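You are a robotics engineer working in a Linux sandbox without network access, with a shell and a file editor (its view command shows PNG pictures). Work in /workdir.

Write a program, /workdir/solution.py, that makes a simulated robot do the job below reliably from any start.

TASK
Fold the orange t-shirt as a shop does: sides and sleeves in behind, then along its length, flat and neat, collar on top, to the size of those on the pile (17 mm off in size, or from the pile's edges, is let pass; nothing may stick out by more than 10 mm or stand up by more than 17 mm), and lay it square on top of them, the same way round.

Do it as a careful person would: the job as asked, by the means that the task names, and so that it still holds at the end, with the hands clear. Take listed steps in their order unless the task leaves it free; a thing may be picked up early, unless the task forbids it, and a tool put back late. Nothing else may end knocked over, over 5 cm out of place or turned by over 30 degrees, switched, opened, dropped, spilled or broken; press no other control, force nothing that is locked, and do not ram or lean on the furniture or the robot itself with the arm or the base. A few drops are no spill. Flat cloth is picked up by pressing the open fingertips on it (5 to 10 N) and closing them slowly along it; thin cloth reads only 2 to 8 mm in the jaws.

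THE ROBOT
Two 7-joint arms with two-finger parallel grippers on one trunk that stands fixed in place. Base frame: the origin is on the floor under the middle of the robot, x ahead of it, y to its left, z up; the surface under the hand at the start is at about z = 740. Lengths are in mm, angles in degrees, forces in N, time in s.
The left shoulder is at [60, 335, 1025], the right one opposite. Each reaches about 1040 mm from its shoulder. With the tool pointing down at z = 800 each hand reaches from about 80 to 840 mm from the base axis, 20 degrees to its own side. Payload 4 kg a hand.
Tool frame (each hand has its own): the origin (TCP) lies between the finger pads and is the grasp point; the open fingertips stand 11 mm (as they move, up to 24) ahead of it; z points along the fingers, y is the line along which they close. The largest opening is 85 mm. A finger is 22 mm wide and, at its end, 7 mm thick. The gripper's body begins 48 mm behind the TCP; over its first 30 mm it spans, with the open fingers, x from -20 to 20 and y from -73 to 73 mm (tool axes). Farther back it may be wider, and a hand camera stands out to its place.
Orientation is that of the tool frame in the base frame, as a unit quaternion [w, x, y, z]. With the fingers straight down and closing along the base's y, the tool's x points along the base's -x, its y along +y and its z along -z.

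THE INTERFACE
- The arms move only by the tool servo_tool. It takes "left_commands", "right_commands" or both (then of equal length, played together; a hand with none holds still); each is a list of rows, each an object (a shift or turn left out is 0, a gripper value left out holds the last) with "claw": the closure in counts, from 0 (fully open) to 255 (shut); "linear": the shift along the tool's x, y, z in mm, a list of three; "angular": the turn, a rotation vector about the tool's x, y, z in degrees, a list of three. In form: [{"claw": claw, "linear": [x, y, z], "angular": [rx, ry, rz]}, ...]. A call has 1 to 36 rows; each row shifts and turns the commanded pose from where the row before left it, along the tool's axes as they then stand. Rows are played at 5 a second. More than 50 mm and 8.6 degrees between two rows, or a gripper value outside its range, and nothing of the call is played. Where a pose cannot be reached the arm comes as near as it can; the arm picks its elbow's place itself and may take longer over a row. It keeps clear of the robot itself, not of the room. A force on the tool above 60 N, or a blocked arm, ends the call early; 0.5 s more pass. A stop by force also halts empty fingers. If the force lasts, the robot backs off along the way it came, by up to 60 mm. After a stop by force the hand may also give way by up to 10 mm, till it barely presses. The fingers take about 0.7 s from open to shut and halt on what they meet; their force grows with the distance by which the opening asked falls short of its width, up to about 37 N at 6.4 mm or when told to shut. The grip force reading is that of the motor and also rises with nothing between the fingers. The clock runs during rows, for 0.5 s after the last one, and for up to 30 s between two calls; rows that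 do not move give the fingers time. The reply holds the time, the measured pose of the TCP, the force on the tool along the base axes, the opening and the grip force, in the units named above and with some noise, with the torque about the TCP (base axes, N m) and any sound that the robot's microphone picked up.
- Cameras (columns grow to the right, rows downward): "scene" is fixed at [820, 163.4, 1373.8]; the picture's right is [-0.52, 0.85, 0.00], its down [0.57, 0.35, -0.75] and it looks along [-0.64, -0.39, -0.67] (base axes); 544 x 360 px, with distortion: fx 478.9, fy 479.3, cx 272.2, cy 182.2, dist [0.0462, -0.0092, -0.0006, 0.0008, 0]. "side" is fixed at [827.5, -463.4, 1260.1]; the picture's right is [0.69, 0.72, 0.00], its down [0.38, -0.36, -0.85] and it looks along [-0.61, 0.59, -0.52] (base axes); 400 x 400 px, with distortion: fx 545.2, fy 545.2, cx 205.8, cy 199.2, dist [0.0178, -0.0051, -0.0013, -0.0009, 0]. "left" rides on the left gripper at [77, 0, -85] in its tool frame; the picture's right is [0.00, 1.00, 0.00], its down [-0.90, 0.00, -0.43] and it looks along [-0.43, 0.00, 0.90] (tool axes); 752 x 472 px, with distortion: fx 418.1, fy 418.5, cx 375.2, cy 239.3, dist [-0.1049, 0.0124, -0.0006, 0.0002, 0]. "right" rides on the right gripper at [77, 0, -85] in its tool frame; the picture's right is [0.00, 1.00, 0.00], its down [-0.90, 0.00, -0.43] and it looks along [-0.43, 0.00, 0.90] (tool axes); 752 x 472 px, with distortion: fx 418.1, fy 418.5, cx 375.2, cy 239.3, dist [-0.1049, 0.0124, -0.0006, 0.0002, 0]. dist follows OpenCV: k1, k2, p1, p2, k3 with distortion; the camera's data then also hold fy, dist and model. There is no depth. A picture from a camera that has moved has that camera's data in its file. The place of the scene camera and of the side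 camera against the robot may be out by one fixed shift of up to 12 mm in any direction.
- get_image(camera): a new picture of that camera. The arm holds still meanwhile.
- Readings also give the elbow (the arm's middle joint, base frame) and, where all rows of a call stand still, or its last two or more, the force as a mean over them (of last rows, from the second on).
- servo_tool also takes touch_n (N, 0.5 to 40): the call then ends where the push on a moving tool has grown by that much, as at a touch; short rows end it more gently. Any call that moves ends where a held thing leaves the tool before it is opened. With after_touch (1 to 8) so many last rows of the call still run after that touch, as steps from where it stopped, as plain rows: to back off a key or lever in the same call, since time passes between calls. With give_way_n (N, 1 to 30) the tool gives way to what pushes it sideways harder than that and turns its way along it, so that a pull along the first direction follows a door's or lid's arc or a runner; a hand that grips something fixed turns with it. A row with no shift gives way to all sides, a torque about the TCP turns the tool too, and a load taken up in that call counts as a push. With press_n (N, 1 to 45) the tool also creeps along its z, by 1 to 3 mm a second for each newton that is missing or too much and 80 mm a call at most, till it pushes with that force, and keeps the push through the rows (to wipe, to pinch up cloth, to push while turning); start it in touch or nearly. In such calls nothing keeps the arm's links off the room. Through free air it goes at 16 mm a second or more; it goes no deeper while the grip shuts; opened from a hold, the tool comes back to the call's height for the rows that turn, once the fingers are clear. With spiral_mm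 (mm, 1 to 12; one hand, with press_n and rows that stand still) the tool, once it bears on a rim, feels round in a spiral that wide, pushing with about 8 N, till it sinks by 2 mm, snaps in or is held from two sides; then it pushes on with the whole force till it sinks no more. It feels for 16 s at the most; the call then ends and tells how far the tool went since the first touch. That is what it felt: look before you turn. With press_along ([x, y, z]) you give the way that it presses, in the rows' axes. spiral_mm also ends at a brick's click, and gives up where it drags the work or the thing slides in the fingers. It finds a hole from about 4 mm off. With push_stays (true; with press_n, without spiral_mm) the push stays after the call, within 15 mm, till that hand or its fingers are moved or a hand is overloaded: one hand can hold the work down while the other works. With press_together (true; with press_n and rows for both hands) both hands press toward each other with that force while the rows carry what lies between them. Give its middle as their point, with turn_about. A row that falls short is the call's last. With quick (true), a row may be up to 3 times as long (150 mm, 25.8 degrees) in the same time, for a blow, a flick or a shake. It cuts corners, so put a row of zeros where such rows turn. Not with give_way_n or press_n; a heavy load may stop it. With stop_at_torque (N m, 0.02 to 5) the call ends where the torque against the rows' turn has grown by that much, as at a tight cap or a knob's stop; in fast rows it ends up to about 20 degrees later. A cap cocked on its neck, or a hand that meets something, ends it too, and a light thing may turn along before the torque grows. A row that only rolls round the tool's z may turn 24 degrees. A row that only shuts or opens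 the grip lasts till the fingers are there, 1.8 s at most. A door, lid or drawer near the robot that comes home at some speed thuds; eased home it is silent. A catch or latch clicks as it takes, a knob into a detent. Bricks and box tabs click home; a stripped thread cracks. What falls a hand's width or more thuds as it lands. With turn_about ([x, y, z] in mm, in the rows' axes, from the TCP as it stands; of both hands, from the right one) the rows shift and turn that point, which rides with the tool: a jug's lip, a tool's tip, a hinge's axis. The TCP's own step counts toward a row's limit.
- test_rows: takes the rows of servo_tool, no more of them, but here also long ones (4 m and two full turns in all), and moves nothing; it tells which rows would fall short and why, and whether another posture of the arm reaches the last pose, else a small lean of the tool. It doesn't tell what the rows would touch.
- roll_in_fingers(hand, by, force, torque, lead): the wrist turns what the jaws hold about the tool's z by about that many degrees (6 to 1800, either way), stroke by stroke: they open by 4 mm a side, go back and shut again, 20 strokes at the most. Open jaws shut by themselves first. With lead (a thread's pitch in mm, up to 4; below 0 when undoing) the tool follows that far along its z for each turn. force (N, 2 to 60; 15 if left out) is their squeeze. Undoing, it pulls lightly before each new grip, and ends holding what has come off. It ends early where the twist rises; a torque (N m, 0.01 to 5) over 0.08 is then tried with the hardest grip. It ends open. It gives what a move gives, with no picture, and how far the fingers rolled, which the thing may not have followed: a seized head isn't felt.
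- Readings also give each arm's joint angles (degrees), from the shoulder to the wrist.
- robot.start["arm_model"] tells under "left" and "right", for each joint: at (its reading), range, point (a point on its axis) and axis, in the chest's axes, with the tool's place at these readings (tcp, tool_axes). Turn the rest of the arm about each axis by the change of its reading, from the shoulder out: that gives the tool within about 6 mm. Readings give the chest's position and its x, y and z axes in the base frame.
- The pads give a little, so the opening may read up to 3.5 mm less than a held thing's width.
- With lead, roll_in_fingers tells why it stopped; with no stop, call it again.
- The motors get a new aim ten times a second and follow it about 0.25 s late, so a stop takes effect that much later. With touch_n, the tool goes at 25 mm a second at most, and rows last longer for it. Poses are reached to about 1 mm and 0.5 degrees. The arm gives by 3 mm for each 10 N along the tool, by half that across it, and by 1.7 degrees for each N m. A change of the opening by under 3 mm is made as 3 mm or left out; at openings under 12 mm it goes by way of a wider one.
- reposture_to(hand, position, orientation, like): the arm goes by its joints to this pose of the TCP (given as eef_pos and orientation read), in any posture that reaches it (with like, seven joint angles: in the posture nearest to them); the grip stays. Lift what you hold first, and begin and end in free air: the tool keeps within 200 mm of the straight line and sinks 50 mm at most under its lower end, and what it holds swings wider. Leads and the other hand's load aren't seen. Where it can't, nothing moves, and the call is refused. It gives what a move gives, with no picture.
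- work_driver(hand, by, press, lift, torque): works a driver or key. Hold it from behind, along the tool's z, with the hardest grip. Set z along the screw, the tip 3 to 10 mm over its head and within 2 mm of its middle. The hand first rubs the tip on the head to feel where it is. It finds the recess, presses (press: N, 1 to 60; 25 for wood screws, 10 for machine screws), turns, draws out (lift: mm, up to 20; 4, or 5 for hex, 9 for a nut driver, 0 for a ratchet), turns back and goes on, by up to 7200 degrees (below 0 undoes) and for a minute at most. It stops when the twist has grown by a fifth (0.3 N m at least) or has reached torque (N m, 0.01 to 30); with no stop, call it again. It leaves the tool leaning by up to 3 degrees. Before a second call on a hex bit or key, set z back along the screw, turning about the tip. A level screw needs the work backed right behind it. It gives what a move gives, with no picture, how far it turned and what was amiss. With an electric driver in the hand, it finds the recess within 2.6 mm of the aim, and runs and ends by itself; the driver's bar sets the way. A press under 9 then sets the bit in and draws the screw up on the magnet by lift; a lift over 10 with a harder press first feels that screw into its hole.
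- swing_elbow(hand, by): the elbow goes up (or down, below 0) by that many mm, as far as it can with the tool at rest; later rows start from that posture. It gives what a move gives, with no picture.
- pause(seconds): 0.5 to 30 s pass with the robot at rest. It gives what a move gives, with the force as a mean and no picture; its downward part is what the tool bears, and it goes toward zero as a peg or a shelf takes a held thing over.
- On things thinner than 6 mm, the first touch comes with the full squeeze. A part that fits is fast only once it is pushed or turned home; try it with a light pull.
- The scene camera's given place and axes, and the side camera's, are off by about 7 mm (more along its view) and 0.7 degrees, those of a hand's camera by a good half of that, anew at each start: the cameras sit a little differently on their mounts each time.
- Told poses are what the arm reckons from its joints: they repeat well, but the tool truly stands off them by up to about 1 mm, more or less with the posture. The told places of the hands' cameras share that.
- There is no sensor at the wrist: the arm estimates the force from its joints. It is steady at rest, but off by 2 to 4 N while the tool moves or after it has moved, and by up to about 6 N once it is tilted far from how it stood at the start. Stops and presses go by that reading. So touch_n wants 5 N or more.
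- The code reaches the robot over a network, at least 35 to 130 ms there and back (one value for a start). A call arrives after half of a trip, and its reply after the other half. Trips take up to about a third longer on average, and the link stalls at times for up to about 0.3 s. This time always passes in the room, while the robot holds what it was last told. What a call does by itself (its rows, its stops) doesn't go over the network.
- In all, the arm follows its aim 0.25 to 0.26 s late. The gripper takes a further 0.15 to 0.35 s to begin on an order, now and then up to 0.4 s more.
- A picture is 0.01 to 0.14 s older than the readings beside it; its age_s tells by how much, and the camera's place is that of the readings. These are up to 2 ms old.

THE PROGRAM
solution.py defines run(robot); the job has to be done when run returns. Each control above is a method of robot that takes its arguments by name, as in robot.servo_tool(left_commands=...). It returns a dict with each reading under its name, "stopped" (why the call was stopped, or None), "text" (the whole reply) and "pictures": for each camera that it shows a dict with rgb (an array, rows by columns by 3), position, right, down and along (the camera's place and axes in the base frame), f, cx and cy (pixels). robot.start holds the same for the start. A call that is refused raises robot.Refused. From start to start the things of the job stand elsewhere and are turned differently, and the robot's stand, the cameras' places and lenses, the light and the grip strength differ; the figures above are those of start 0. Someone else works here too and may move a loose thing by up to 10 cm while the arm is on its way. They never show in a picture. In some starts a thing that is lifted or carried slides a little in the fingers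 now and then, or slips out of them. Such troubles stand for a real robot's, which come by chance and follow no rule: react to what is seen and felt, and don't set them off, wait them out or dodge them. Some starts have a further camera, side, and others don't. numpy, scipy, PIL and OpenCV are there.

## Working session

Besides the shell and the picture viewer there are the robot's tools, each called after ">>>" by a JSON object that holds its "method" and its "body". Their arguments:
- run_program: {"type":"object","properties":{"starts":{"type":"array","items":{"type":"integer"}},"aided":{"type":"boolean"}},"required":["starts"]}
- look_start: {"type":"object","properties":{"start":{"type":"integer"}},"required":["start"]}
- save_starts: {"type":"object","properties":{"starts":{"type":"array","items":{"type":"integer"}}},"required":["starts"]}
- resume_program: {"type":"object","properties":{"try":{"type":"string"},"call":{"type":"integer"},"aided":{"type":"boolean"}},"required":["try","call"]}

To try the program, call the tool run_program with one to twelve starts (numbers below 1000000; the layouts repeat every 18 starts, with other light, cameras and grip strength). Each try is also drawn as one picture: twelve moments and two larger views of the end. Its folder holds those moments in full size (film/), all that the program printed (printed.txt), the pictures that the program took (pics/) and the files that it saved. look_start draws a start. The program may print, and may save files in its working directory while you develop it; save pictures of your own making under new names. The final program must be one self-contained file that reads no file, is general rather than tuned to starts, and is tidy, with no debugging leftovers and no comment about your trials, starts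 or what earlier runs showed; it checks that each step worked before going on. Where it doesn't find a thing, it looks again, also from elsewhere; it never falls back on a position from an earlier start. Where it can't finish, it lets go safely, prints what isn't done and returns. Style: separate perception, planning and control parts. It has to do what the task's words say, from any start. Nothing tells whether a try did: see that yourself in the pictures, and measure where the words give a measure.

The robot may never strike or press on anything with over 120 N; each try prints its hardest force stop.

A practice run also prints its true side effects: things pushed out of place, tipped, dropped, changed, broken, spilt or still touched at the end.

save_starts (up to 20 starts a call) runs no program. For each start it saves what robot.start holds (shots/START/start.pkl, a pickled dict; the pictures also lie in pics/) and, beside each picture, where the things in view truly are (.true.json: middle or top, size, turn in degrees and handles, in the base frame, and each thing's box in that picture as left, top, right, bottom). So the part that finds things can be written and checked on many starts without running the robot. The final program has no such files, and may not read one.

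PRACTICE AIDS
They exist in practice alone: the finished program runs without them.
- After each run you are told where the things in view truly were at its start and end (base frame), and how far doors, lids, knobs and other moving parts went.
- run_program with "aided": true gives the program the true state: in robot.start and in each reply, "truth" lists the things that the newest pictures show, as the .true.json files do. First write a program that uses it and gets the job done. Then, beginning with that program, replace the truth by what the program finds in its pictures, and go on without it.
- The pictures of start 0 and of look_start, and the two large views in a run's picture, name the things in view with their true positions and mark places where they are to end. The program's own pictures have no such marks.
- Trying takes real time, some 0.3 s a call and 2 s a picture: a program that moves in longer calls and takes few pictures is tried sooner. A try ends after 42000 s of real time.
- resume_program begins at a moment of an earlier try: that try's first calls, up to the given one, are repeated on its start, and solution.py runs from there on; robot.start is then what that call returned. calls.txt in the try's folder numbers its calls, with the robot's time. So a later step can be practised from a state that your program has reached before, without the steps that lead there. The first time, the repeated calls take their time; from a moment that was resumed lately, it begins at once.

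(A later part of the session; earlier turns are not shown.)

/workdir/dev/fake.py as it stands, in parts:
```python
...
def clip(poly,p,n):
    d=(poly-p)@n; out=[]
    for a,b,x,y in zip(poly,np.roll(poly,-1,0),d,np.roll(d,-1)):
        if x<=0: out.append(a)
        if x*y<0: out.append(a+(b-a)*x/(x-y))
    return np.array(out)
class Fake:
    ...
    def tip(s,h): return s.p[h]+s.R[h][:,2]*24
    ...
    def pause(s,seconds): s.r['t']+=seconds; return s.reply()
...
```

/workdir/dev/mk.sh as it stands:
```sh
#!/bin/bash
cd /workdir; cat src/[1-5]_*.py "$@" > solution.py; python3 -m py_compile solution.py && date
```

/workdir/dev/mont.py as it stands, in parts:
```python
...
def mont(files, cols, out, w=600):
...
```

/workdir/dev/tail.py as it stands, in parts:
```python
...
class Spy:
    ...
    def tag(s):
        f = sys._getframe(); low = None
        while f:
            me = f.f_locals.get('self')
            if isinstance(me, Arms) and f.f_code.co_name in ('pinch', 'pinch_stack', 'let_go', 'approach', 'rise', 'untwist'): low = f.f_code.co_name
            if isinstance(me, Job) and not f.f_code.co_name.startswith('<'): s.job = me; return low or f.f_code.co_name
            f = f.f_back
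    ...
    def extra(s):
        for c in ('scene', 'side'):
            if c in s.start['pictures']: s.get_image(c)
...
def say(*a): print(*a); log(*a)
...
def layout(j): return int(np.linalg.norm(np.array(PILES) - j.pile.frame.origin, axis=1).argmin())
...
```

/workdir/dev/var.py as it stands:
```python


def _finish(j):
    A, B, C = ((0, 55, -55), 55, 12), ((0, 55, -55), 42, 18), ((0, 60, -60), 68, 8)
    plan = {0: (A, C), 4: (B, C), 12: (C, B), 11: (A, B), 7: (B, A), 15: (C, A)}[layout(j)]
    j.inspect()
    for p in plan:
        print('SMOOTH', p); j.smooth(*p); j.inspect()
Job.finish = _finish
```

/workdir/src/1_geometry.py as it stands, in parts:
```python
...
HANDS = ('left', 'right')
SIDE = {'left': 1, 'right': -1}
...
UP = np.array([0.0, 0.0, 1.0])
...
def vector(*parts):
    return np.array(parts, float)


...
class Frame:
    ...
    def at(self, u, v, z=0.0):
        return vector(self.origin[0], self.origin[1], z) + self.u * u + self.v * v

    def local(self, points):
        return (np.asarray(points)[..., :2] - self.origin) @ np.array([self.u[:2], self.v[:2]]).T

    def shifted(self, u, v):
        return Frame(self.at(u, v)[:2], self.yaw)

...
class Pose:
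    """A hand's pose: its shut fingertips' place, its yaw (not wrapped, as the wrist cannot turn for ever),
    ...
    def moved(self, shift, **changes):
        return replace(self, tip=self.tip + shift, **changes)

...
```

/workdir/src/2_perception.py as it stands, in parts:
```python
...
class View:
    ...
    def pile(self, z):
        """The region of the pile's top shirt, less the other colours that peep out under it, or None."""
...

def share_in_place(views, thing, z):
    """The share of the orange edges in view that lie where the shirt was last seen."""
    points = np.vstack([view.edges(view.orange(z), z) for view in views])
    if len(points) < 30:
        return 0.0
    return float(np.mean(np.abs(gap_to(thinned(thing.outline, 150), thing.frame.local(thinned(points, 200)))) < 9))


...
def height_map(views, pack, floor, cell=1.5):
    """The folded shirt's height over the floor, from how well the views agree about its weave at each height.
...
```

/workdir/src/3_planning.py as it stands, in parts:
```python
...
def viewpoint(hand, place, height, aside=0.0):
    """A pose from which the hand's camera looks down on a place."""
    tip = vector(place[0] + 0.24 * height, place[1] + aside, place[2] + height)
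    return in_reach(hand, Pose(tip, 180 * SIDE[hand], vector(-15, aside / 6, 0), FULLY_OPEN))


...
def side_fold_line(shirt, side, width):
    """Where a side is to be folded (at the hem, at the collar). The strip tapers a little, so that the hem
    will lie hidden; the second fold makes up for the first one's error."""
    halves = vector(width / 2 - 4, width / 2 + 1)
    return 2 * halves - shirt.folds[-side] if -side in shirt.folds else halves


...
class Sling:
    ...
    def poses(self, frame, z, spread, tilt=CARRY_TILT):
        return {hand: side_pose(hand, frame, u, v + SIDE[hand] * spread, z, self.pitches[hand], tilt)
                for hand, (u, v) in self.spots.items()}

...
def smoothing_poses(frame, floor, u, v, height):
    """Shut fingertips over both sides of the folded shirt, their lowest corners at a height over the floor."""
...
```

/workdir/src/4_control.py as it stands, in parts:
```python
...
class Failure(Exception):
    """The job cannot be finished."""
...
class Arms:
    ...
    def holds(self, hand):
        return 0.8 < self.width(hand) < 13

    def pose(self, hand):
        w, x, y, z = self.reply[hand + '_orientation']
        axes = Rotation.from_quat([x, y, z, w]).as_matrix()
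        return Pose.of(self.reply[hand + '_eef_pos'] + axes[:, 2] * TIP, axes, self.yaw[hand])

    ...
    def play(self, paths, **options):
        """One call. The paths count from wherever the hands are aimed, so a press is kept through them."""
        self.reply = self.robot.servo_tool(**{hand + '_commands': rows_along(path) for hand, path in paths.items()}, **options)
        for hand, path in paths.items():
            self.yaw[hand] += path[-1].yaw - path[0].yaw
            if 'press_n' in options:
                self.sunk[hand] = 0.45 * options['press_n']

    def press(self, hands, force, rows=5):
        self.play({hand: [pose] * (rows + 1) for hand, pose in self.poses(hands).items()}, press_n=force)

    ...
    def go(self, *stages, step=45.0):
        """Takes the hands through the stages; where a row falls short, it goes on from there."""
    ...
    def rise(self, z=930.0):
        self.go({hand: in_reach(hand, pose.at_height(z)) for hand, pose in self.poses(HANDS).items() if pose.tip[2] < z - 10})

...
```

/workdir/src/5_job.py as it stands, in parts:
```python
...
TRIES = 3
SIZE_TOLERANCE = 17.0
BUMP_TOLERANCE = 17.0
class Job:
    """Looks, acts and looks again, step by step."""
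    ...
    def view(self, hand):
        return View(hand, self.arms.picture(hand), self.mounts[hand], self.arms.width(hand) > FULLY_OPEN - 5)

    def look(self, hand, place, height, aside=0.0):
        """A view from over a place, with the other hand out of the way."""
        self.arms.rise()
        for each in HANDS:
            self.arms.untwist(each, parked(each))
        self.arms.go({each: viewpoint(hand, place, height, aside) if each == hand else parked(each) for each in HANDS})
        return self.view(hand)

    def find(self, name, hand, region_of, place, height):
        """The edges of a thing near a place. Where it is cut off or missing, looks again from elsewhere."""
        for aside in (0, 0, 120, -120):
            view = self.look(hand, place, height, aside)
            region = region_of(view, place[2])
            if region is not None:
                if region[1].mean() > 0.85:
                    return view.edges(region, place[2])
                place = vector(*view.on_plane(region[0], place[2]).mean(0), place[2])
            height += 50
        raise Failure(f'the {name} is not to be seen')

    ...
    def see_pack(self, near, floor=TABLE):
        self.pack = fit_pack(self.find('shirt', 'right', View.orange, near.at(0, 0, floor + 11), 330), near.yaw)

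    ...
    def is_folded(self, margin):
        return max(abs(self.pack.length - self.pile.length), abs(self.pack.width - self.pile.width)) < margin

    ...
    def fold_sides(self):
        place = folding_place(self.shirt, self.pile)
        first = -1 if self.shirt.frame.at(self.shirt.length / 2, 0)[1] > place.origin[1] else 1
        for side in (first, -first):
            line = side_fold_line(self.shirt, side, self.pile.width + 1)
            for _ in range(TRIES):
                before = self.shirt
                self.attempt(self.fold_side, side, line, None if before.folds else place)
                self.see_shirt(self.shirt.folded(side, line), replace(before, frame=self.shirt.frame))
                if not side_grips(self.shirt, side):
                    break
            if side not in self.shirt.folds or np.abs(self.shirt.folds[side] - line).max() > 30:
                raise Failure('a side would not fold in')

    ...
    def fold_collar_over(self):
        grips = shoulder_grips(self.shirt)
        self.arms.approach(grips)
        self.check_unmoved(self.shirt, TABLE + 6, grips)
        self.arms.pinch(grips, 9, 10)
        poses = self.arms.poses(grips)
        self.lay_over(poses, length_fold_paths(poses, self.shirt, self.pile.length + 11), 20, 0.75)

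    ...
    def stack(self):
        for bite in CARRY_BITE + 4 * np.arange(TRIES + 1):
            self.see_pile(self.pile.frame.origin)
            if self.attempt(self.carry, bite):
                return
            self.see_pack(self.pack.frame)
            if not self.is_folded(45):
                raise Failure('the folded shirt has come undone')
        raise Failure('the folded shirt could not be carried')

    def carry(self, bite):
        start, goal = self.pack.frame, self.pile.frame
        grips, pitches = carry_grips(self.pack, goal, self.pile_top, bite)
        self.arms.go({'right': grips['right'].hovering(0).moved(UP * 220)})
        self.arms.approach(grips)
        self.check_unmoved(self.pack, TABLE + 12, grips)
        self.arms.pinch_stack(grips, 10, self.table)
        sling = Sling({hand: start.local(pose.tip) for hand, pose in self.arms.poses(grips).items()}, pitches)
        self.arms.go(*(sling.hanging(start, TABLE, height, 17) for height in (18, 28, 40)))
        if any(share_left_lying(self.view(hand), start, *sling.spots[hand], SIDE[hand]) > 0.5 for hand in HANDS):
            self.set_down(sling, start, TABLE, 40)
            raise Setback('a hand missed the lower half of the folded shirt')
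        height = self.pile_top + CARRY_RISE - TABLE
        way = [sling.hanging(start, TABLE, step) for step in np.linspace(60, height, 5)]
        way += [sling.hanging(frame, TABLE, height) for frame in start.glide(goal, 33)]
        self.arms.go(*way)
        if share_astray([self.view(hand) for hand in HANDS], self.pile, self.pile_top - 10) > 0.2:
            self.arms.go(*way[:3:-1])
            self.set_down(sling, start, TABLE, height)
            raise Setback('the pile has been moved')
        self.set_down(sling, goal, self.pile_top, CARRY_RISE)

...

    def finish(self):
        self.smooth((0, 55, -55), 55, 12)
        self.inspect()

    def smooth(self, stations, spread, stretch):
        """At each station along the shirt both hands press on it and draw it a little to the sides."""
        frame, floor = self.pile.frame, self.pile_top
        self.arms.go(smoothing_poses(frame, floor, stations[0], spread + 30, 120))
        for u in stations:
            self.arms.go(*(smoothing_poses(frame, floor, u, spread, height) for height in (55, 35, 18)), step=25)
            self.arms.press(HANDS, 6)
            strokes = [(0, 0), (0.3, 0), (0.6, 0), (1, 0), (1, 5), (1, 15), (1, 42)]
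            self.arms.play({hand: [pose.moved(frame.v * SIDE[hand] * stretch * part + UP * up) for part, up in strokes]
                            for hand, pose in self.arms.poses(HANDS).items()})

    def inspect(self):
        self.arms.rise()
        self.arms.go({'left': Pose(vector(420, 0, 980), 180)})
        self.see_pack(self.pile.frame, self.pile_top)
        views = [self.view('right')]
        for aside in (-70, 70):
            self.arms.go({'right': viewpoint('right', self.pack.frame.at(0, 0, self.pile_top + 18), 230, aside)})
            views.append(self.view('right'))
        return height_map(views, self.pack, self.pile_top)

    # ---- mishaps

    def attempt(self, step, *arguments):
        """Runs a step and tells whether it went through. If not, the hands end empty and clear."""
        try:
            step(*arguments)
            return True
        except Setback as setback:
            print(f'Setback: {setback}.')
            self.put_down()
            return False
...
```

View /workdir/view/b.png

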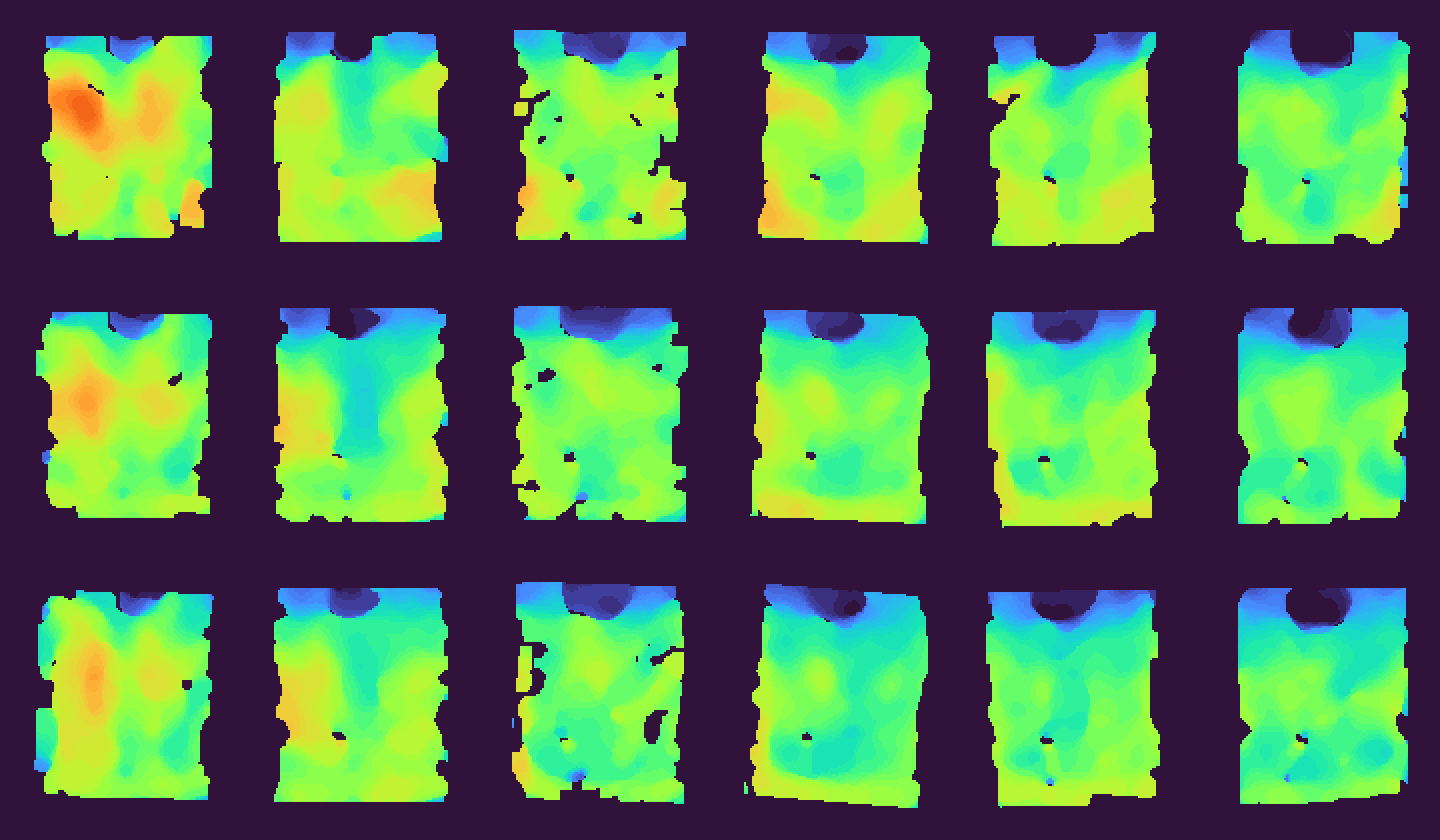

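View /workdir/view/a.png

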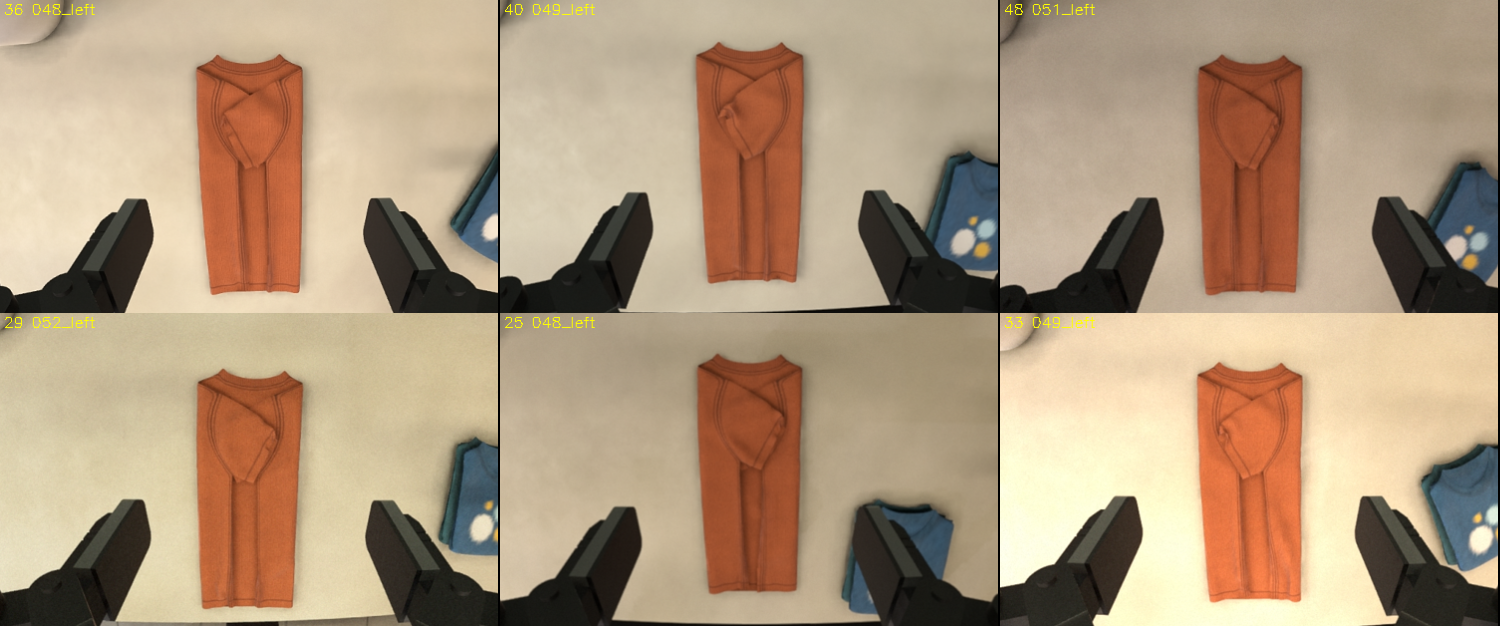

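```bash
cd /workdir; cat > dev/ed.py <<'E'
def sub(p,a,b):
    p='/workdir/'+p; s=open(p).read(); assert s.count(a)==1,(p,a,s.count(a)); open(p,'w').write(s.replace(a,b))
def between(p,a,b,new):
    p='/workdir/'+p; s=open(p).read(); i=s.index(a); j=s.index(b,i); open(p,'w').write(s[:i]+new+s[j:])
E
python3 - <<'E'
import sys; sys.path.insert(0,'dev'); from ed import *
sub('src/3_planning.py',"halves = vector(width / 2 - 4, width / 2 + 1)","halves = vector(width / 2 - 7, width / 2 + 2)")
sub('src/5_job.py',"side_fold_line(self.shirt, side, self.pile.width + 1)","side_fold_line(self.shirt, side, self.pile.width)")
sub('src/5_job.py',"self.pile.length + 11)","self.pile.length + 8)")
sub('src/5_job.py',"start, goal = self.pack.frame, self.pile.frame\n","start, goal = self.pack.frame, self.pile.frame.shifted(-3, 0)  # smoothing works it toward the collar\n")
sub('src/5_job.py',"""            if self.attempt(self.carry, bite):
                return
            self.see_pack(self.pack.frame)
            if not self.is_folded(45):
                raise Failure('the folded shirt has come undone')
""","""            if self.attempt(self.carry, bite):
                self.see_pack(self.pile.frame, self.pile_top)
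            else:
                self.see_pack(self.pack.frame)
            if not self.is_folded(45):
                raise Failure('the folded shirt has come undone')
            if np.linalg.norm(self.pack.frame.origin - self.pile.frame.origin) < 50:
                return
""")
between('src/5_job.py',"    def finish(self):","    # ---- mishaps",'''    def finish(self):
        stations, spread = (0, 60, -60), 68
        for _ in range(TRIES):
            self.smooth(stations, spread)
            (u, v), bump = self.highest_spot()
            if bump < BUMP_TOLERANCE - 5:
                break
            stations, spread = (np.clip(u, -65, 65),), np.clip(abs(v), 45, 72)
        misfit = edge_misfit(self.pack, self.pile)
        print(f'The shirt measures {self.pack.length:.0f} x {self.pack.width:.0f} mm, the pile {self.pile.length:.0f} x '
              f'{self.pile.width:.0f} mm; its edges are up to {misfit:.0f} mm off and it stands up by {bump:.0f} mm.')
        if bump > BUMP_TOLERANCE or misfit > SIZE_TOLERANCE or not self.is_folded(SIZE_TOLERANCE):
            raise Failure('that is more than is let pass')

    def smooth(self, stations, spread):
        """At each station along the shirt both hands press on it and draw it a little to the sides."""
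        frame, floor = self.pack.frame, self.pile_top
        self.arms.go({'right': smoothing_poses(frame, floor, stations[0], spread + 30, 150)['right']})
        self.arms.go(smoothing_poses(frame, floor, stations[0], spread + 30, 120))
        for u in stations:
            self.arms.go(*(smoothing_poses(frame, floor, u, spread, height) for height in (55, 35, 18)), step=25)
            self.arms.press(HANDS, 6)
            self.arms.play({hand: stroke(pose, frame.v * SIDE[hand]) for hand, pose in self.arms.poses(HANDS).items()})

    def highest_spot(self):
        """Where the shirt on the pile is highest, and by how much that stands over the rest of it."""
        self.see_pack(self.pack.frame, self.pile_top)
        views = []
        for aside in (0, -70, 70):
            self.arms.go({'right': viewpoint('right', self.pack.frame.at(0, 0, self.pile_top + 18), 230 if aside else 300, aside)})
            views.append(self.view('right'))
        spots, heights = height_map(views, self.pack, self.pile_top)
        return spots[heights.argmax()], heights.max() - np.median(heights)

''')
sub('src/5_job.py',"""        self.arms.rise()
        for each in HANDS:
            self.arms.untwist""","""        self.arms.rise()
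        if self.arms.pose('left').tip[1] < -100:
            self.arms.go({'left': Pose(vector(420, 0, 980), 180)})
        for each in HANDS:
            self.arms.untwist""")
sub('src/2_perception.py',"def share_in_place","""def edge_misfit(pack, pile):
    \"\"\"How far the folded shirt's worst edge lies from the pile's.\"\"\"
    outline = pile.frame.local(np.array([pack.frame.at(u, v) for u, v in pack.outline]))
    return float(np.abs([outline.min(0) - pile.outline.min(0), outline.max(0) - pile.outline.max(0)]).max())


def share_in_place""")
s=open('src/3_planning.py').read().rstrip('\n')+'''


def stroke(pressed, way):
    """Draws pressed fingertips a little way along the cloth and lifts them off."""
    return [pressed.moved(way * on + UP * up) for on, up in ((0, 0), (2.5, 0), (5, 0), (8, 0), (8, 5), (8, 15), (8, 42))]


'''
open('src/3_planning.py','w').write(s)
open('dev/var.py','w').write('''

# forced mishaps (practice only)
def force_slip(spy, tagname, nth, part, hand):
    old, seen = spy.servo_tool, [0]
    def servo(**k):
        if spy.tag() == tagname and len(k.get(hand + '_commands') or []) > 9:
            seen[0] += 1
            if seen[0] == nth:
                n = int(part * len(k[hand + '_commands'])); k = {a: b[:n] for a, b in k.items()}
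                old(**k); old(**{hand + '_commands': [{'claw': 150}] * 4}); old(**{hand + '_commands': [{'linear': [0, 0, -12]}, {'claw': 255}, {}, {}]})
                r = dict(spy.r.pause(seconds=0.5)); r['stopped'] = 'the held thing left the tool'; say('FORCED SLIP', tagname, hand, r[hand + '_width']); spy.extra(); return r
        return old(**k)
    spy.servo_tool = servo
_sides = Job.fold_sides
def _fold_sides(j):
    spy, n = j.arms.robot, layout(j)
    if n == 1: force_slip(spy, 'lay_over', 1, 0.4, 'left')
    if n == 2: force_slip(spy, 'lay_over', 3, 0.3, 'right')
    if n == 3: force_slip(spy, 'tow', 2, 0.5, 'left')
    if n == 5: force_slip(spy, 'carry', 2, 0.3, 'right')
    if n == 6: force_slip(spy, 'lay_over', 2, 0.7, 'right')
    if n == 8:
        old, count = scoop, [0]
        def high(pressed, grip, floor):
            count[0] += 1
            path = old(pressed, grip, floor)
            return path if count[0] != 2 else [path[0]] + [p.moved(UP * 8) for p in path[1:]]
        globals()['scoop'] = high
    _sides(j)
Job.fold_sides = _fold_sides
''')
E
dev/mk.sh dev/tail.py dev/var.py; for s in 1 2 3 5 6 8; do python3 dev/fake.py $s 2>&1 | grep -v "^FOLDS\|^MAP\|^STOP" | cut -c1-170| tail -14; done
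```

```text
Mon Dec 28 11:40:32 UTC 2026
== start 1
FORCED SLIP lay_over left 0.0
Setback: the cloth slipped out of a hand.
FAKE: out of reach left 50 13 751 [ 637.1 -122.4 1292.7]
FAKE: out of reach left 50 14 773 [ 648.3 -159.7 1310. ]
FAKE: out of reach left 52 0 774 [ 648.3 -159.7 1312. ]
FAKE: out of reach left 52 1 775 [ 648.3 -159.7 1314. ]
FAKE: out of reach left 52 2 777 [ 648.3 -159.7 1316. ]
FAKE: out of reach left 52 3 778 [ 648.3 -159.7 1318. ]
FAKE: out of reach left 52 4 790 [ 648.3 -159.7 1335. ]
FAKE: out of reach left 52 5 815 [ 648.3 -159.7 1370. ]
Stopped: the shirt is not to be seen. Not done: folding the sides in; folding the shirt along its length; turning it the way of the pile; laying it on the pile; making it
i1.00
FAKE end: on pile frame [-384.7  147.7] [114.2 638.4] t=81 calls=52
== start 2
FORCED SLIP lay_over right 0.0
Setback: the cloth slipped out of a hand.
PACK [553.1  -2.5] 177.8  350 x 196 
FAKE: out of reach left 81 5 755 [ 611.3   -1.3 1220. ]
Stopped: the shirt lies rumpled. Not done: folding the shirt along its length; turning it the way of the pile; laying it on the pile; making it flat and square.
i1.00 i1.00 i1.00
FAKE end: on pile frame [159.7 163.7] [547.1 487.5] t=130 calls=81
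== start 3
PACK [359.5   5.4] 177.9  252 x 195 
PACK [477.   18.2] -0.1  253 x 197 
PACK [-3.9  0. ] -0.0  253 x 197 
PACK [-3.9 -0.4] 0.1  253 x 197 
PACK [-3.9 -0.5] 0.0  253 x 197 
PACK [-3.9 -0.1] -0.0  253 x 196 
The shirt measures 253 x 196 mm, the pile 221 x 182 mm; its edges are up to 20 mm off and it stands up by 54 mm.
Stopped: that is more than is let pass. Not done: making it flat and square.
i1.00 i1.00 i1.00 i1.00 i1.00 l0.00 l0.00 a0.00
FAKE end: on pile frame [-130.   -97.7] [122.6  98.2] t=259 calls=169
== start 5
PACK [359.    5.4] 177.7  252 x 196 
PACK [477.  17.] -0.1  253 x 196 
PACK [-3.5 -0.1] 0.2  254 x 197 
PACK [-3.6 -0.2] 0.3  254 x 197 
PACK [-3.7  0. ] 0.0  253 x 197 
PACK [-3.7 -0.1] 0.3  253 x 197 
The shirt measures 253 x 197 mm, the pile 221 x 182 mm; its edges are up to 20 mm off and it stands up by 50 mm.
Stopped: that is more than is let pass. Not done: making it flat and square.
i1.00 i1.00 i1.00 i1.00 i1.00 l0.00 l0.00 a0.00
FAKE end: on pile frame [-130.3  -98.2] [122.9  98.2] t=222 calls=157
== start 6
FORCED SLIP lay_over right 0.0
Setback: the cloth slipped out of a hand.
FAKE: out of reach left 55 5 755 [ 612.4   -0.2 1220. ]
Stopped: a side would not fold in. Not done: folding the sides in; folding the shirt along its length; turning it the way of the pile; laying it on the pile; making it fl
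i1.00 i1.00
FAKE end: on pile frame [-146.5  250.5] [300.9 490.5] t=84 calls=55
== start 8
PACK [359.8   4.4] 177.9  252 x 195 
PACK [477.2  16.2] 0.0  253 x 196 
PACK [-3.9 -0.4] -0.1  253 x 196 
PACK [-3.5 -0.3] 0.0  254 x 197 
PACK [-4.  -0.2] 0.0  253 x 197 
PACK [-3.9 -0.1] 0.1  253 x 197 
The shirt measures 253 x 197 mm, the pile 221 x 182 mm; its edges are up to 20 mm off and it stands up by 51 mm.
Stopped: that is more than is let pass. Not done: making it flat and square.
i1.00 i1.00 i1.00 i1.00 i1.00 l0.00 l0.00 a0.00
FAKE end: on pile frame [-129.9  -98.4] [122.7  97.3] t=253 calls=169
```

```bash
cd /workdir; python3 - <<'E'
import sys; sys.path.insert(0,'dev'); from ed import *
sub('src/5_job.py',"""        for aside in (0, 0, 120, -120):
            view = self.look(hand, place, height, aside)""","""        for higher, aside in ((0, 0), (30, 0), (30, 120), (30, -120)):
            view = self.look(hand, place, height + higher, aside)""")
sub('src/5_job.py',"            height += 50\n","")
sub('dev/var.py',"or []) > 9:","or []) > 9 and spy.job.arms.holds(hand):")
sub('dev/var.py',"'tow', 2,","'tow', 1,")
sub('dev/var.py',"'carry', 2,","'carry', 1,")
E
dev/mk.sh dev/tail.py dev/var.py; for s in 3 5; do python3 dev/fake.py $s 2>&1 | grep -v "^FOLDS\|^MAP\|^STOP" | cut -c1-170| tail -14; done
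```

```text
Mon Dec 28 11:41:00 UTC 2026
== start 3
PACK [359.7   4.9] 177.5  252 x 195 
FORCED SLIP tow left 0.0
Setback: the cloth slipped out of a hand.
PACK [622.8  45.1] -138.6  250 x 194 
PACK [482.6  20.1] -0.0  253 x 196 
PACK [-4.  -0.3] -0.1  253 x 197 
PACK [-4.1 -0.4] -0.1  253 x 197 
PACK [-3.9 -0.5] -0.1  254 x 197 
PACK [-4.  -0.4] -0.1  253 x 197 
The shirt measures 253 x 197 mm, the pile 221 x 182 mm; its edges are up to 20 mm off and it stands up by 50 mm.
Stopped: that is more than is let pass. Not done: making it flat and square.
i1.00 i1.00 i1.00 i1.00 i1.00 i1.00 l0.00 l0.00 a0.00
FAKE end: on pile frame [-130.2  -97.9] [122.5  97.8] t=284 calls=186
== start 5
PACK [359.2   5.2] 177.8  252 x 195 
PACK [476.4  17.2] -0.1  252 x 196 
FORCED SLIP carry right 0.0
Setback: the cloth slipped out of a hand.
PACK [477.1  17.3] -0.0  252 x 196 
PACK [-4.3 -0.1] -0.1  253 x 196 
PACK [-4. -0.] 0.0  253 x 197 
PACK [-4.1  0.2] -0.0  253 x 197 
PACK [-4.2 -0.2] -0.0  253 x 196 
The shirt measures 253 x 196 mm, the pile 221 x 182 mm; its edges are up to 20 mm off and it stands up by 52 mm.
Stopped: that is more than is let pass. Not done: making it flat and square.
i1.00 i1.00 i1.00 i1.00 i1.00 l0.00 l0.00 i1.00 l0.00 l0.00 a0.00
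FAKE end: on pile frame [-130.2  -98.6] [122.5  97.5] t=253 calls=183
```

>>> {"method": "run_program", "body": {"starts": [19,20,21,23,24,26], "aided": true}}

```text
start 19: the program ran to its end; ended at 59 s after 41 calls; force stops 0; side effects: none; picture: runs/012_start19/film.png
truly, at the start (base frame, mm): orange t-shirt middle [452.0, 63.0, 742.0], its own corners (two of the hem, then the upper outer ends) [[229.0, -115.0, 742.0], [212.0, 218.0, 742.0], [554.0, 321.0, 743.0], [580.0, -183.0, 743.0]], the middle of its top edge [655.0, 74.0, 742.0], 100% lying open; folded blue t-shirt middle [451.0, -435.0, 771.0], turned -117.0 degrees; folded teal t-shirt middle [460.0, -431.0, 750.0], turned -119.0 degrees
truly, at the end (base frame, mm): orange t-shirt middle [507.0, -5.0, 742.0], its own corners (two of the hem, then the upper outer ends) [[290.0, -176.0, 744.0], [269.0, 149.0, 742.0], [601.0, 253.0, 742.0], [635.0, -243.0, 749.0]], the middle of its top edge [705.0, 7.0, 742.0], 100% lying open; folded blue t-shirt middle [451.0, -435.0, 771.0], turned -117.0 degrees; folded teal t-shirt middle [460.0, -431.0, 750.0], turned -119.0 degrees
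STOP 13 measure_pile stopped in row 23 (right hand): the force on the tool changed by as mu
FORCED SLIP lay_over left 0.0
Setback: the cloth slipped out of a hand.
Stopped: the shirt is not to be seen. Not done: folding the sides in; folding the shirt along its length; turning it the way of the pile; laying it on the pile; making it flat and square.
i1.00

start 20: the program ran to its end; ended at 180 s after 111 calls; force stops 0; side effects: none; picture: runs/012_start20/film.png
truly, at the start (base frame, mm): orange t-shirt middle [502.0, 16.0, 742.0], its own corners (two of the hem, then the upper outer ends) [[252.0, -121.0, 742.0], [292.0, 209.0, 742.0], [646.0, 253.0, 743.0], [586.0, -248.0, 743.0]], the middle of its top edge [703.0, -8.0, 742.0], 100% lying open; folded blue t-shirt middle [385.0, -451.0, 771.0], turned -64.0 degrees; folded teal t-shirt middle [392.0, -446.0, 750.0], turned -67.0 degrees
truly, at the end (base frame, mm): orange t-shirt middle [517.0, 16.0, 748.0], its own corners (two of the hem, then the upper outer ends) [[299.0, -14.0, 750.0], [301.0, 16.0, 754.0], [632.0, -27.0, 766.0], [626.0, 69.0, 765.0]], the middle of its top edge [696.0, 36.0, 743.0], 47% lying open; folded blue t-shirt middle [385.0, -451.0, 771.0], turned -64.0 degrees; folded teal t-shirt middle [392.0, -446.0, 750.0], turned -67.0 degrees
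STOP 16 measure_pile stopped in row 23 (right hand): the force on the tool changed by as mu
FOLDS [284.   3.] -0.9 -1 [89.9 87.2]
FOLDS [279.8   0.2] 0.3 -1 1 [88.4 90.1] [76.1 98. ]
FORCED SLIP lay_over right 0.0
Setback: the cloth slipped out of a hand.
PACK [482.5  13.2] -174.6  398 x 176 top 37
FOLDS [287.2 -71.8] 1.7 -1 1 [23.4 -7. ] [151.5 177.6]
Setback: a pinch stayed empty.
PACK [486.5  12.5] -175.9  397 x 180 top 31
FOLDS [288.4 -66.7] 0.4 -1 1 [22.6 -3.8] [149.  182.8]
Setback: a pinch stayed empty.
PACK [487.5  13.2] -176.0  400 x 182 top 32
FOLDS [287.8 -67.3] 0.7 -1 1 [21.7 -2. ] [148.9 183.9]
Stopped: the collar end would not fold over. Not done: folding the shirt along its length; turning it the way of the pile; laying it on the pile; making it flat and square.
i1.00 i1.00 i1.00 i0.55 i0.68

start 21: the program ran to its end; ended at 153 s after 78 calls; force stops 0; side effects: none; picture: runs/012_start21/film.png
truly, at the start (base frame, mm): orange t-shirt middle [530.0, 60.0, 742.0], its own corners (two of the hem, then the upper outer ends) [[379.0, -182.0, 742.0], [252.0, 126.0, 742.0], [540.0, 337.0, 743.0], [732.0, -130.0, 743.0]], the middle of its top edge [717.0, 137.0, 742.0], 100% lying open; folded blue t-shirt middle [403.0, -472.0, 771.0], turned -95.0 degrees; folded teal t-shirt middle [413.0, -474.0, 750.0], turned -98.0 degrees
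truly, at the end (base frame, mm): orange t-shirt middle [634.0, 61.0, 752.0], its own corners (two of the hem, then the upper outer ends) [[585.0, 8.0, 748.0], [553.0, 38.0, 749.0], [633.0, -2.0, 750.0], [568.0, 79.0, 757.0]], the middle of its top edge [547.0, -16.0, 742.0], 28% lying open
STOP 13 measure_pile stopped in row 23 (right hand): the force on the tool changed by as mu
FOLDS [284.8  -5.7] 1.2 -1 [73.9 89.6]
FOLDS [283.6  -4.6] 1.2 -1 1 [78.  89.4] [92.1 96.7]
PACK [360.1   5.5] -178.1  232 x 183 top 33
FORCED SLIP tow left 2.3
Setback: the cloth slipped out of a hand.
Stopped: the shirt is not to be seen. Not done: turning it the way of the pile; laying it on the pile; making it flat and square.
i1.00 i1.00 i1.00 i0.89

start 23: the program ran to its end; ended at 302 s after 177 calls; force stops 1, the hardest at 60 N; side effects: none; picture: runs/012_start23/film.png
truly, at the start (base frame, mm): orange t-shirt middle [506.0, 164.0, 742.0], its own corners (two of the hem, then the upper outer ends) [[248.0, 43.0, 742.0], [309.0, 370.0, 742.0], [664.0, 391.0, 742.0], [572.0, -105.0, 743.0]], the middle of its top edge [705.0, 127.0, 742.0], 100% lying open; folded blue t-shirt middle [484.0, -319.0, 771.0], turned -89.0 degrees; folded teal t-shirt middle [494.0, -316.0, 750.0], turned -92.0 degrees
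truly, at the end (base frame, mm): orange t-shirt middle [470.0, -288.0, 801.0], its own corners (two of the hem, then the upper outer ends) [[526.0, -321.0, 783.0], [468.0, -223.0, 775.0], [499.0, -355.0, 783.0], [495.0, -306.0, 815.0]], the middle of its top edge [542.0, -271.0, 783.0], 21% lying open; folded blue t-shirt middle [484.0, -319.0, 771.0], turned -89.0 degrees; folded teal t-shirt middle [494.0, -316.0, 750.0], turned -92.0 degrees
STOP 13 measure_pile stopped in row 24 (right hand): the force on the tool changed by as mu
FOLDS [289.9   5.2] -0.8 -1 [91.2 88.2]
FOLDS [284.9  -0.5] 1.0 -1 1 [87.2 89.1] [88.4 90.4]
PACK [355.9   1.8] -179.5  236 x 184 top 31
PACK [477.4  29.9] 0.3  241 x 185 top 33
FORCED SLIP carry right 0.0
Setback: the cloth slipped out of a hand.
PACK [478.  77.] -6.5  224 x 141 top 78
STOP 107 carry stopped in row 20 (left hand): the force on the tool passed its limit 
Setback: an arm did not get where it was sent.
PACK [ 470.1 -289.6] 6.9  231 x 193 top 73
PACK [-0.4 23.9] 14.4  219 x 181 top 64
MAP med 50 max 69 at [-42.1   2.7]
PACK [-1.9 25.9] 17.0  221 x 185 top 62
MAP med 45 max 67 at [48.3  9.3]
PACK [-1.7 26.1] 20.7  223 x 190 top 56
MAP med 39 max 62 at [ 10.2 -12.5]
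The shirt measures 223 x 190 mm, the pile 223 x 182 mm; its edges are up to 35 mm off and it stands up by 23 mm.
Stopped: that is more than is let pass. Not done: making it flat and square.
i1.00 i1.00 i1.00 i0.95 i0.83 l0.00 l0.00 i0.71 l0.00 l0.40

start 24: the program ran to its end; ended at 235 s after 122 calls; force stops 0; side effects: none; picture: runs/012_start24/film.png
truly, at the start (base frame, mm): orange t-shirt middle [526.0, 97.0, 742.0], its own corners (two of the hem, then the upper outer ends) [[315.0, -95.0, 742.0], [277.0, 236.0, 742.0], [611.0, 361.0, 743.0], [669.0, -141.0, 743.0]], the middle of its top edge [728.0, 120.0, 742.0], 100% lying open; folded blue t-shirt middle [435.0, -431.0, 771.0], turned -90.0 degrees; glazed planter middle [885.0, 540.0, 825.0], turned -90.0 degrees; folded teal t-shirt middle [445.0, -428.0, 750.0], turned -93.0 degrees
truly, at the end (base frame, mm): orange t-shirt middle [422.0, -429.0, 793.0], its own corners (two of the hem, then the upper outer ends) [[503.0, -402.0, 794.0], [503.0, -463.0, 791.0], [457.0, -397.0, 789.0], [431.0, -464.0, 795.0]], the middle of its top edge [536.0, -425.0, 783.0], 29% lying open; folded blue t-shirt middle [435.0, -431.0, 771.0], turned -90.0 degrees; folded teal t-shirt middle [445.0, -428.0, 750.0], turned -93.0 degrees
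STOP 14 measure_pile stopped in row 23 (right hand): the force on the tool changed by as mu
FOLDS [289.    5.6] -1.2 -1 [79.5 85.4]
FORCED SLIP lay_over right 0.0
Setback: the cloth slipped out of a hand.
FOLDS [286.8  10.2] -1.1 -1 1 [83.3 85.4] [93.1 97.1]
PACK [359.   18.7] -178.0  237 x 189 top 39
PACK [482.9  55.6] 3.2  229 x 189 top 38
PACK [ 0.1 -1.6] -2.1  228 x 197 top 34
PACK [ 1.  -0.3] -1.4  229 x 197 top 30
MAP med 24 max 31 at [-99.4  53.1]
The shirt measures 229 x 197 mm, the pile 221 x 180 mm; its edges are up to 10 mm off and it stands up by 7 mm.
The folded shirt lies on the pile.
i1.00 i1.00 i1.00 i0.68 i0.89 l0.00 l0.18 a0.00

start 26: the program ran to its end; ended at 256 s after 138 calls; force stops 0; side effects: none; picture: runs/012_start26/film.png
truly, at the start (base frame, mm): orange t-shirt middle [515.0, 81.0, 742.0], its own corners (two of the hem, then the upper outer ends) [[281.0, -81.0, 742.0], [286.0, 251.0, 742.0], [634.0, 331.0, 743.0], [626.0, -173.0, 743.0]], the middle of its top edge [718.0, 78.0, 742.0], 100% lying open; folded blue t-shirt middle [425.0, -359.0, 771.0], turned -91.0 degrees; folded teal t-shirt middle [435.0, -357.0, 750.0], turned -94.0 degrees
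truly, at the end (base frame, mm): orange t-shirt middle [410.0, -345.0, 793.0], its own corners (two of the hem, then the upper outer ends) [[481.0, -315.0, 791.0], [476.0, -372.0, 792.0], [449.0, -306.0, 792.0], [447.0, -394.0, 798.0]], the middle of its top edge [526.0, -330.0, 783.0], 28% lying open; folded blue t-shirt middle [425.0, -359.0, 771.0], turned -91.0 degrees; folded teal t-shirt middle [435.0, -357.0, 750.0], turned -94.0 degrees
STOP 13 measure_pile stopped in row 24 (right hand): the force on the tool changed by as mu
FOLDS [287.1   3.6] -0.7 -1 [79.2 87. ]
FOLDS [284.4   8. ] -0.6 -1 1 [82.4 86.8] [ 83.7 100.4]
PACK [355.2  11. ] -176.5  231 x 182 top 37
PACK [469.8  52.3] 3.3  237 x 180 top 38
Setback: a hand missed the lower half of the folded shirt.
PACK [471.4  53.1] 1.8  235 x 184 top 37
PACK [-4.8 17.6] 2.5  238 x 197 top 41
PACK [-2.4 15.8] 2.5  238 x 198 top 32
MAP med 26 max 36 at [-102.3    4.4]
The shirt measures 238 x 198 mm, the pile 223 x 181 mm; its edges are up to 25 mm off and it stands up by 10 mm.
Stopped: that is more than is let pass. Not done: making it flat and square.
i1.00 i1.00 i1.00 i0.83 i0.69 l0.00 l1.00 i0.70 l0.00 l0.02 a0.00
```

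```bash
cd /workdir; python3 - <<'E'
import sys,glob; sys.path.insert(0,'dev'); from mont import mont
def last(s,c,n): return sorted(glob.glob(f'runs/012_start{s}/pics/*_{c}.png'))[-n:]
mont(last(19,'left',4)+last(21,'right',4)+last(20,'left',8)[::3]+last(20,'right',1),4,'view/a.png',400)
E
grep -n -B1 -A3 "^\[10[4-9]\]" runs/012_start23/log.txt | cut -c1-175 | grep -v TRUTH | head -40
```

```text
292-      right [474.1  36.3 747.7] yaw -187 lean [ -2.2 -17. ] F [-2.1, -36.7, 2.7] w 5.2 g 31.0 [20, 48, -22, 98, 7, 25, -46]
293:[104] carry t=195.2 real=2377 rows=3 stop=None
294-      left [479.3  93.7 786.7] yaw 173 lean [ 1.9 18.8] F [2.2, 51.0, 5.6] w 3.6 g 30.7 [-1, 42, -27, 104, -2, 32, -11]
295-      right [474.7  34.2 777.7] yaw -187 lean [ -2.5 -17.9] F [-1.4, -49.8, -6.8] w 5.2 g 31.0 [18, 44, -23, 98, 5, 27, -45]
296:[105] pic left
298-share_left_lying 0.00
299:[106] pic right
301-share_left_lying 0.40
302:[107] carry t=199.9 real=2583 rows=20 stop=stopped in row 20 (left hand): the force on the tool passed its limit at 60 N (the readings are from after the stop); the comman
303-      left [ 475.3 -316.6  839.4] yaw 182 lean [-1.2 28. ] F [-2.0, 0.5, 3.0] w 3.6 g 30.9 [44, 58, -16, 57, -4, 44, -49]
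304-      right [ 485.9 -336.2  898.9] yaw -177 lean [  1.3 -23.1] F [2.8, -1.5, 0.0] w 5.2 g 31.2 [-47, 37, -46, 97, 3, 60, 8]
305-      TEXT stops so far: 1, the hardest at 60 N
306-      TEXT stopped in row 20 (left hand): the force on the tool passed its limit at 60 N (the readings are from after the stop); the commanded pose is now the measured one
307:[108] put_down t=201.5 real=2649 rows=5 stop=None
308-      left [ 477.4 -309.2  795.5] yaw 182 lean [-1.  28.2] F [-0.5, 10.0, -6.8] w 3.2 g 31.0 [42, 60, -17, 60, -5, 39, -47]
309-      right [ 488.7 -340.5  808. ] yaw -177 lean [  1.  -24.5] F [2.6, -10.9, 12.2] w 5.2 g 30.9 [-45, 46, -41, 102, 6, 47, 10]
310-      TEXT stops so far: 1, the hardest at 60 N
311:[109] put_down t=203.2 real=2714 rows=6 stop=None
312-      left [ 479.4 -302.5  853.7] yaw 182 lean [-1.1 28.1] F [-5.6, 23.0, -4.2] w 43.2 g 0.0 [42, 55, -16, 59, -5, 45, -48]
313-      right [ 490.9 -349.4  865.7] yaw -178 lean [  0.4 -23.8] F [6.8, -25.7, 4.3] w 42.4 g 0.0 [-48, 41, -44, 98, 4, 55, 9]
314-      TEXT stops so far: 1, the hardest at 60 N
```

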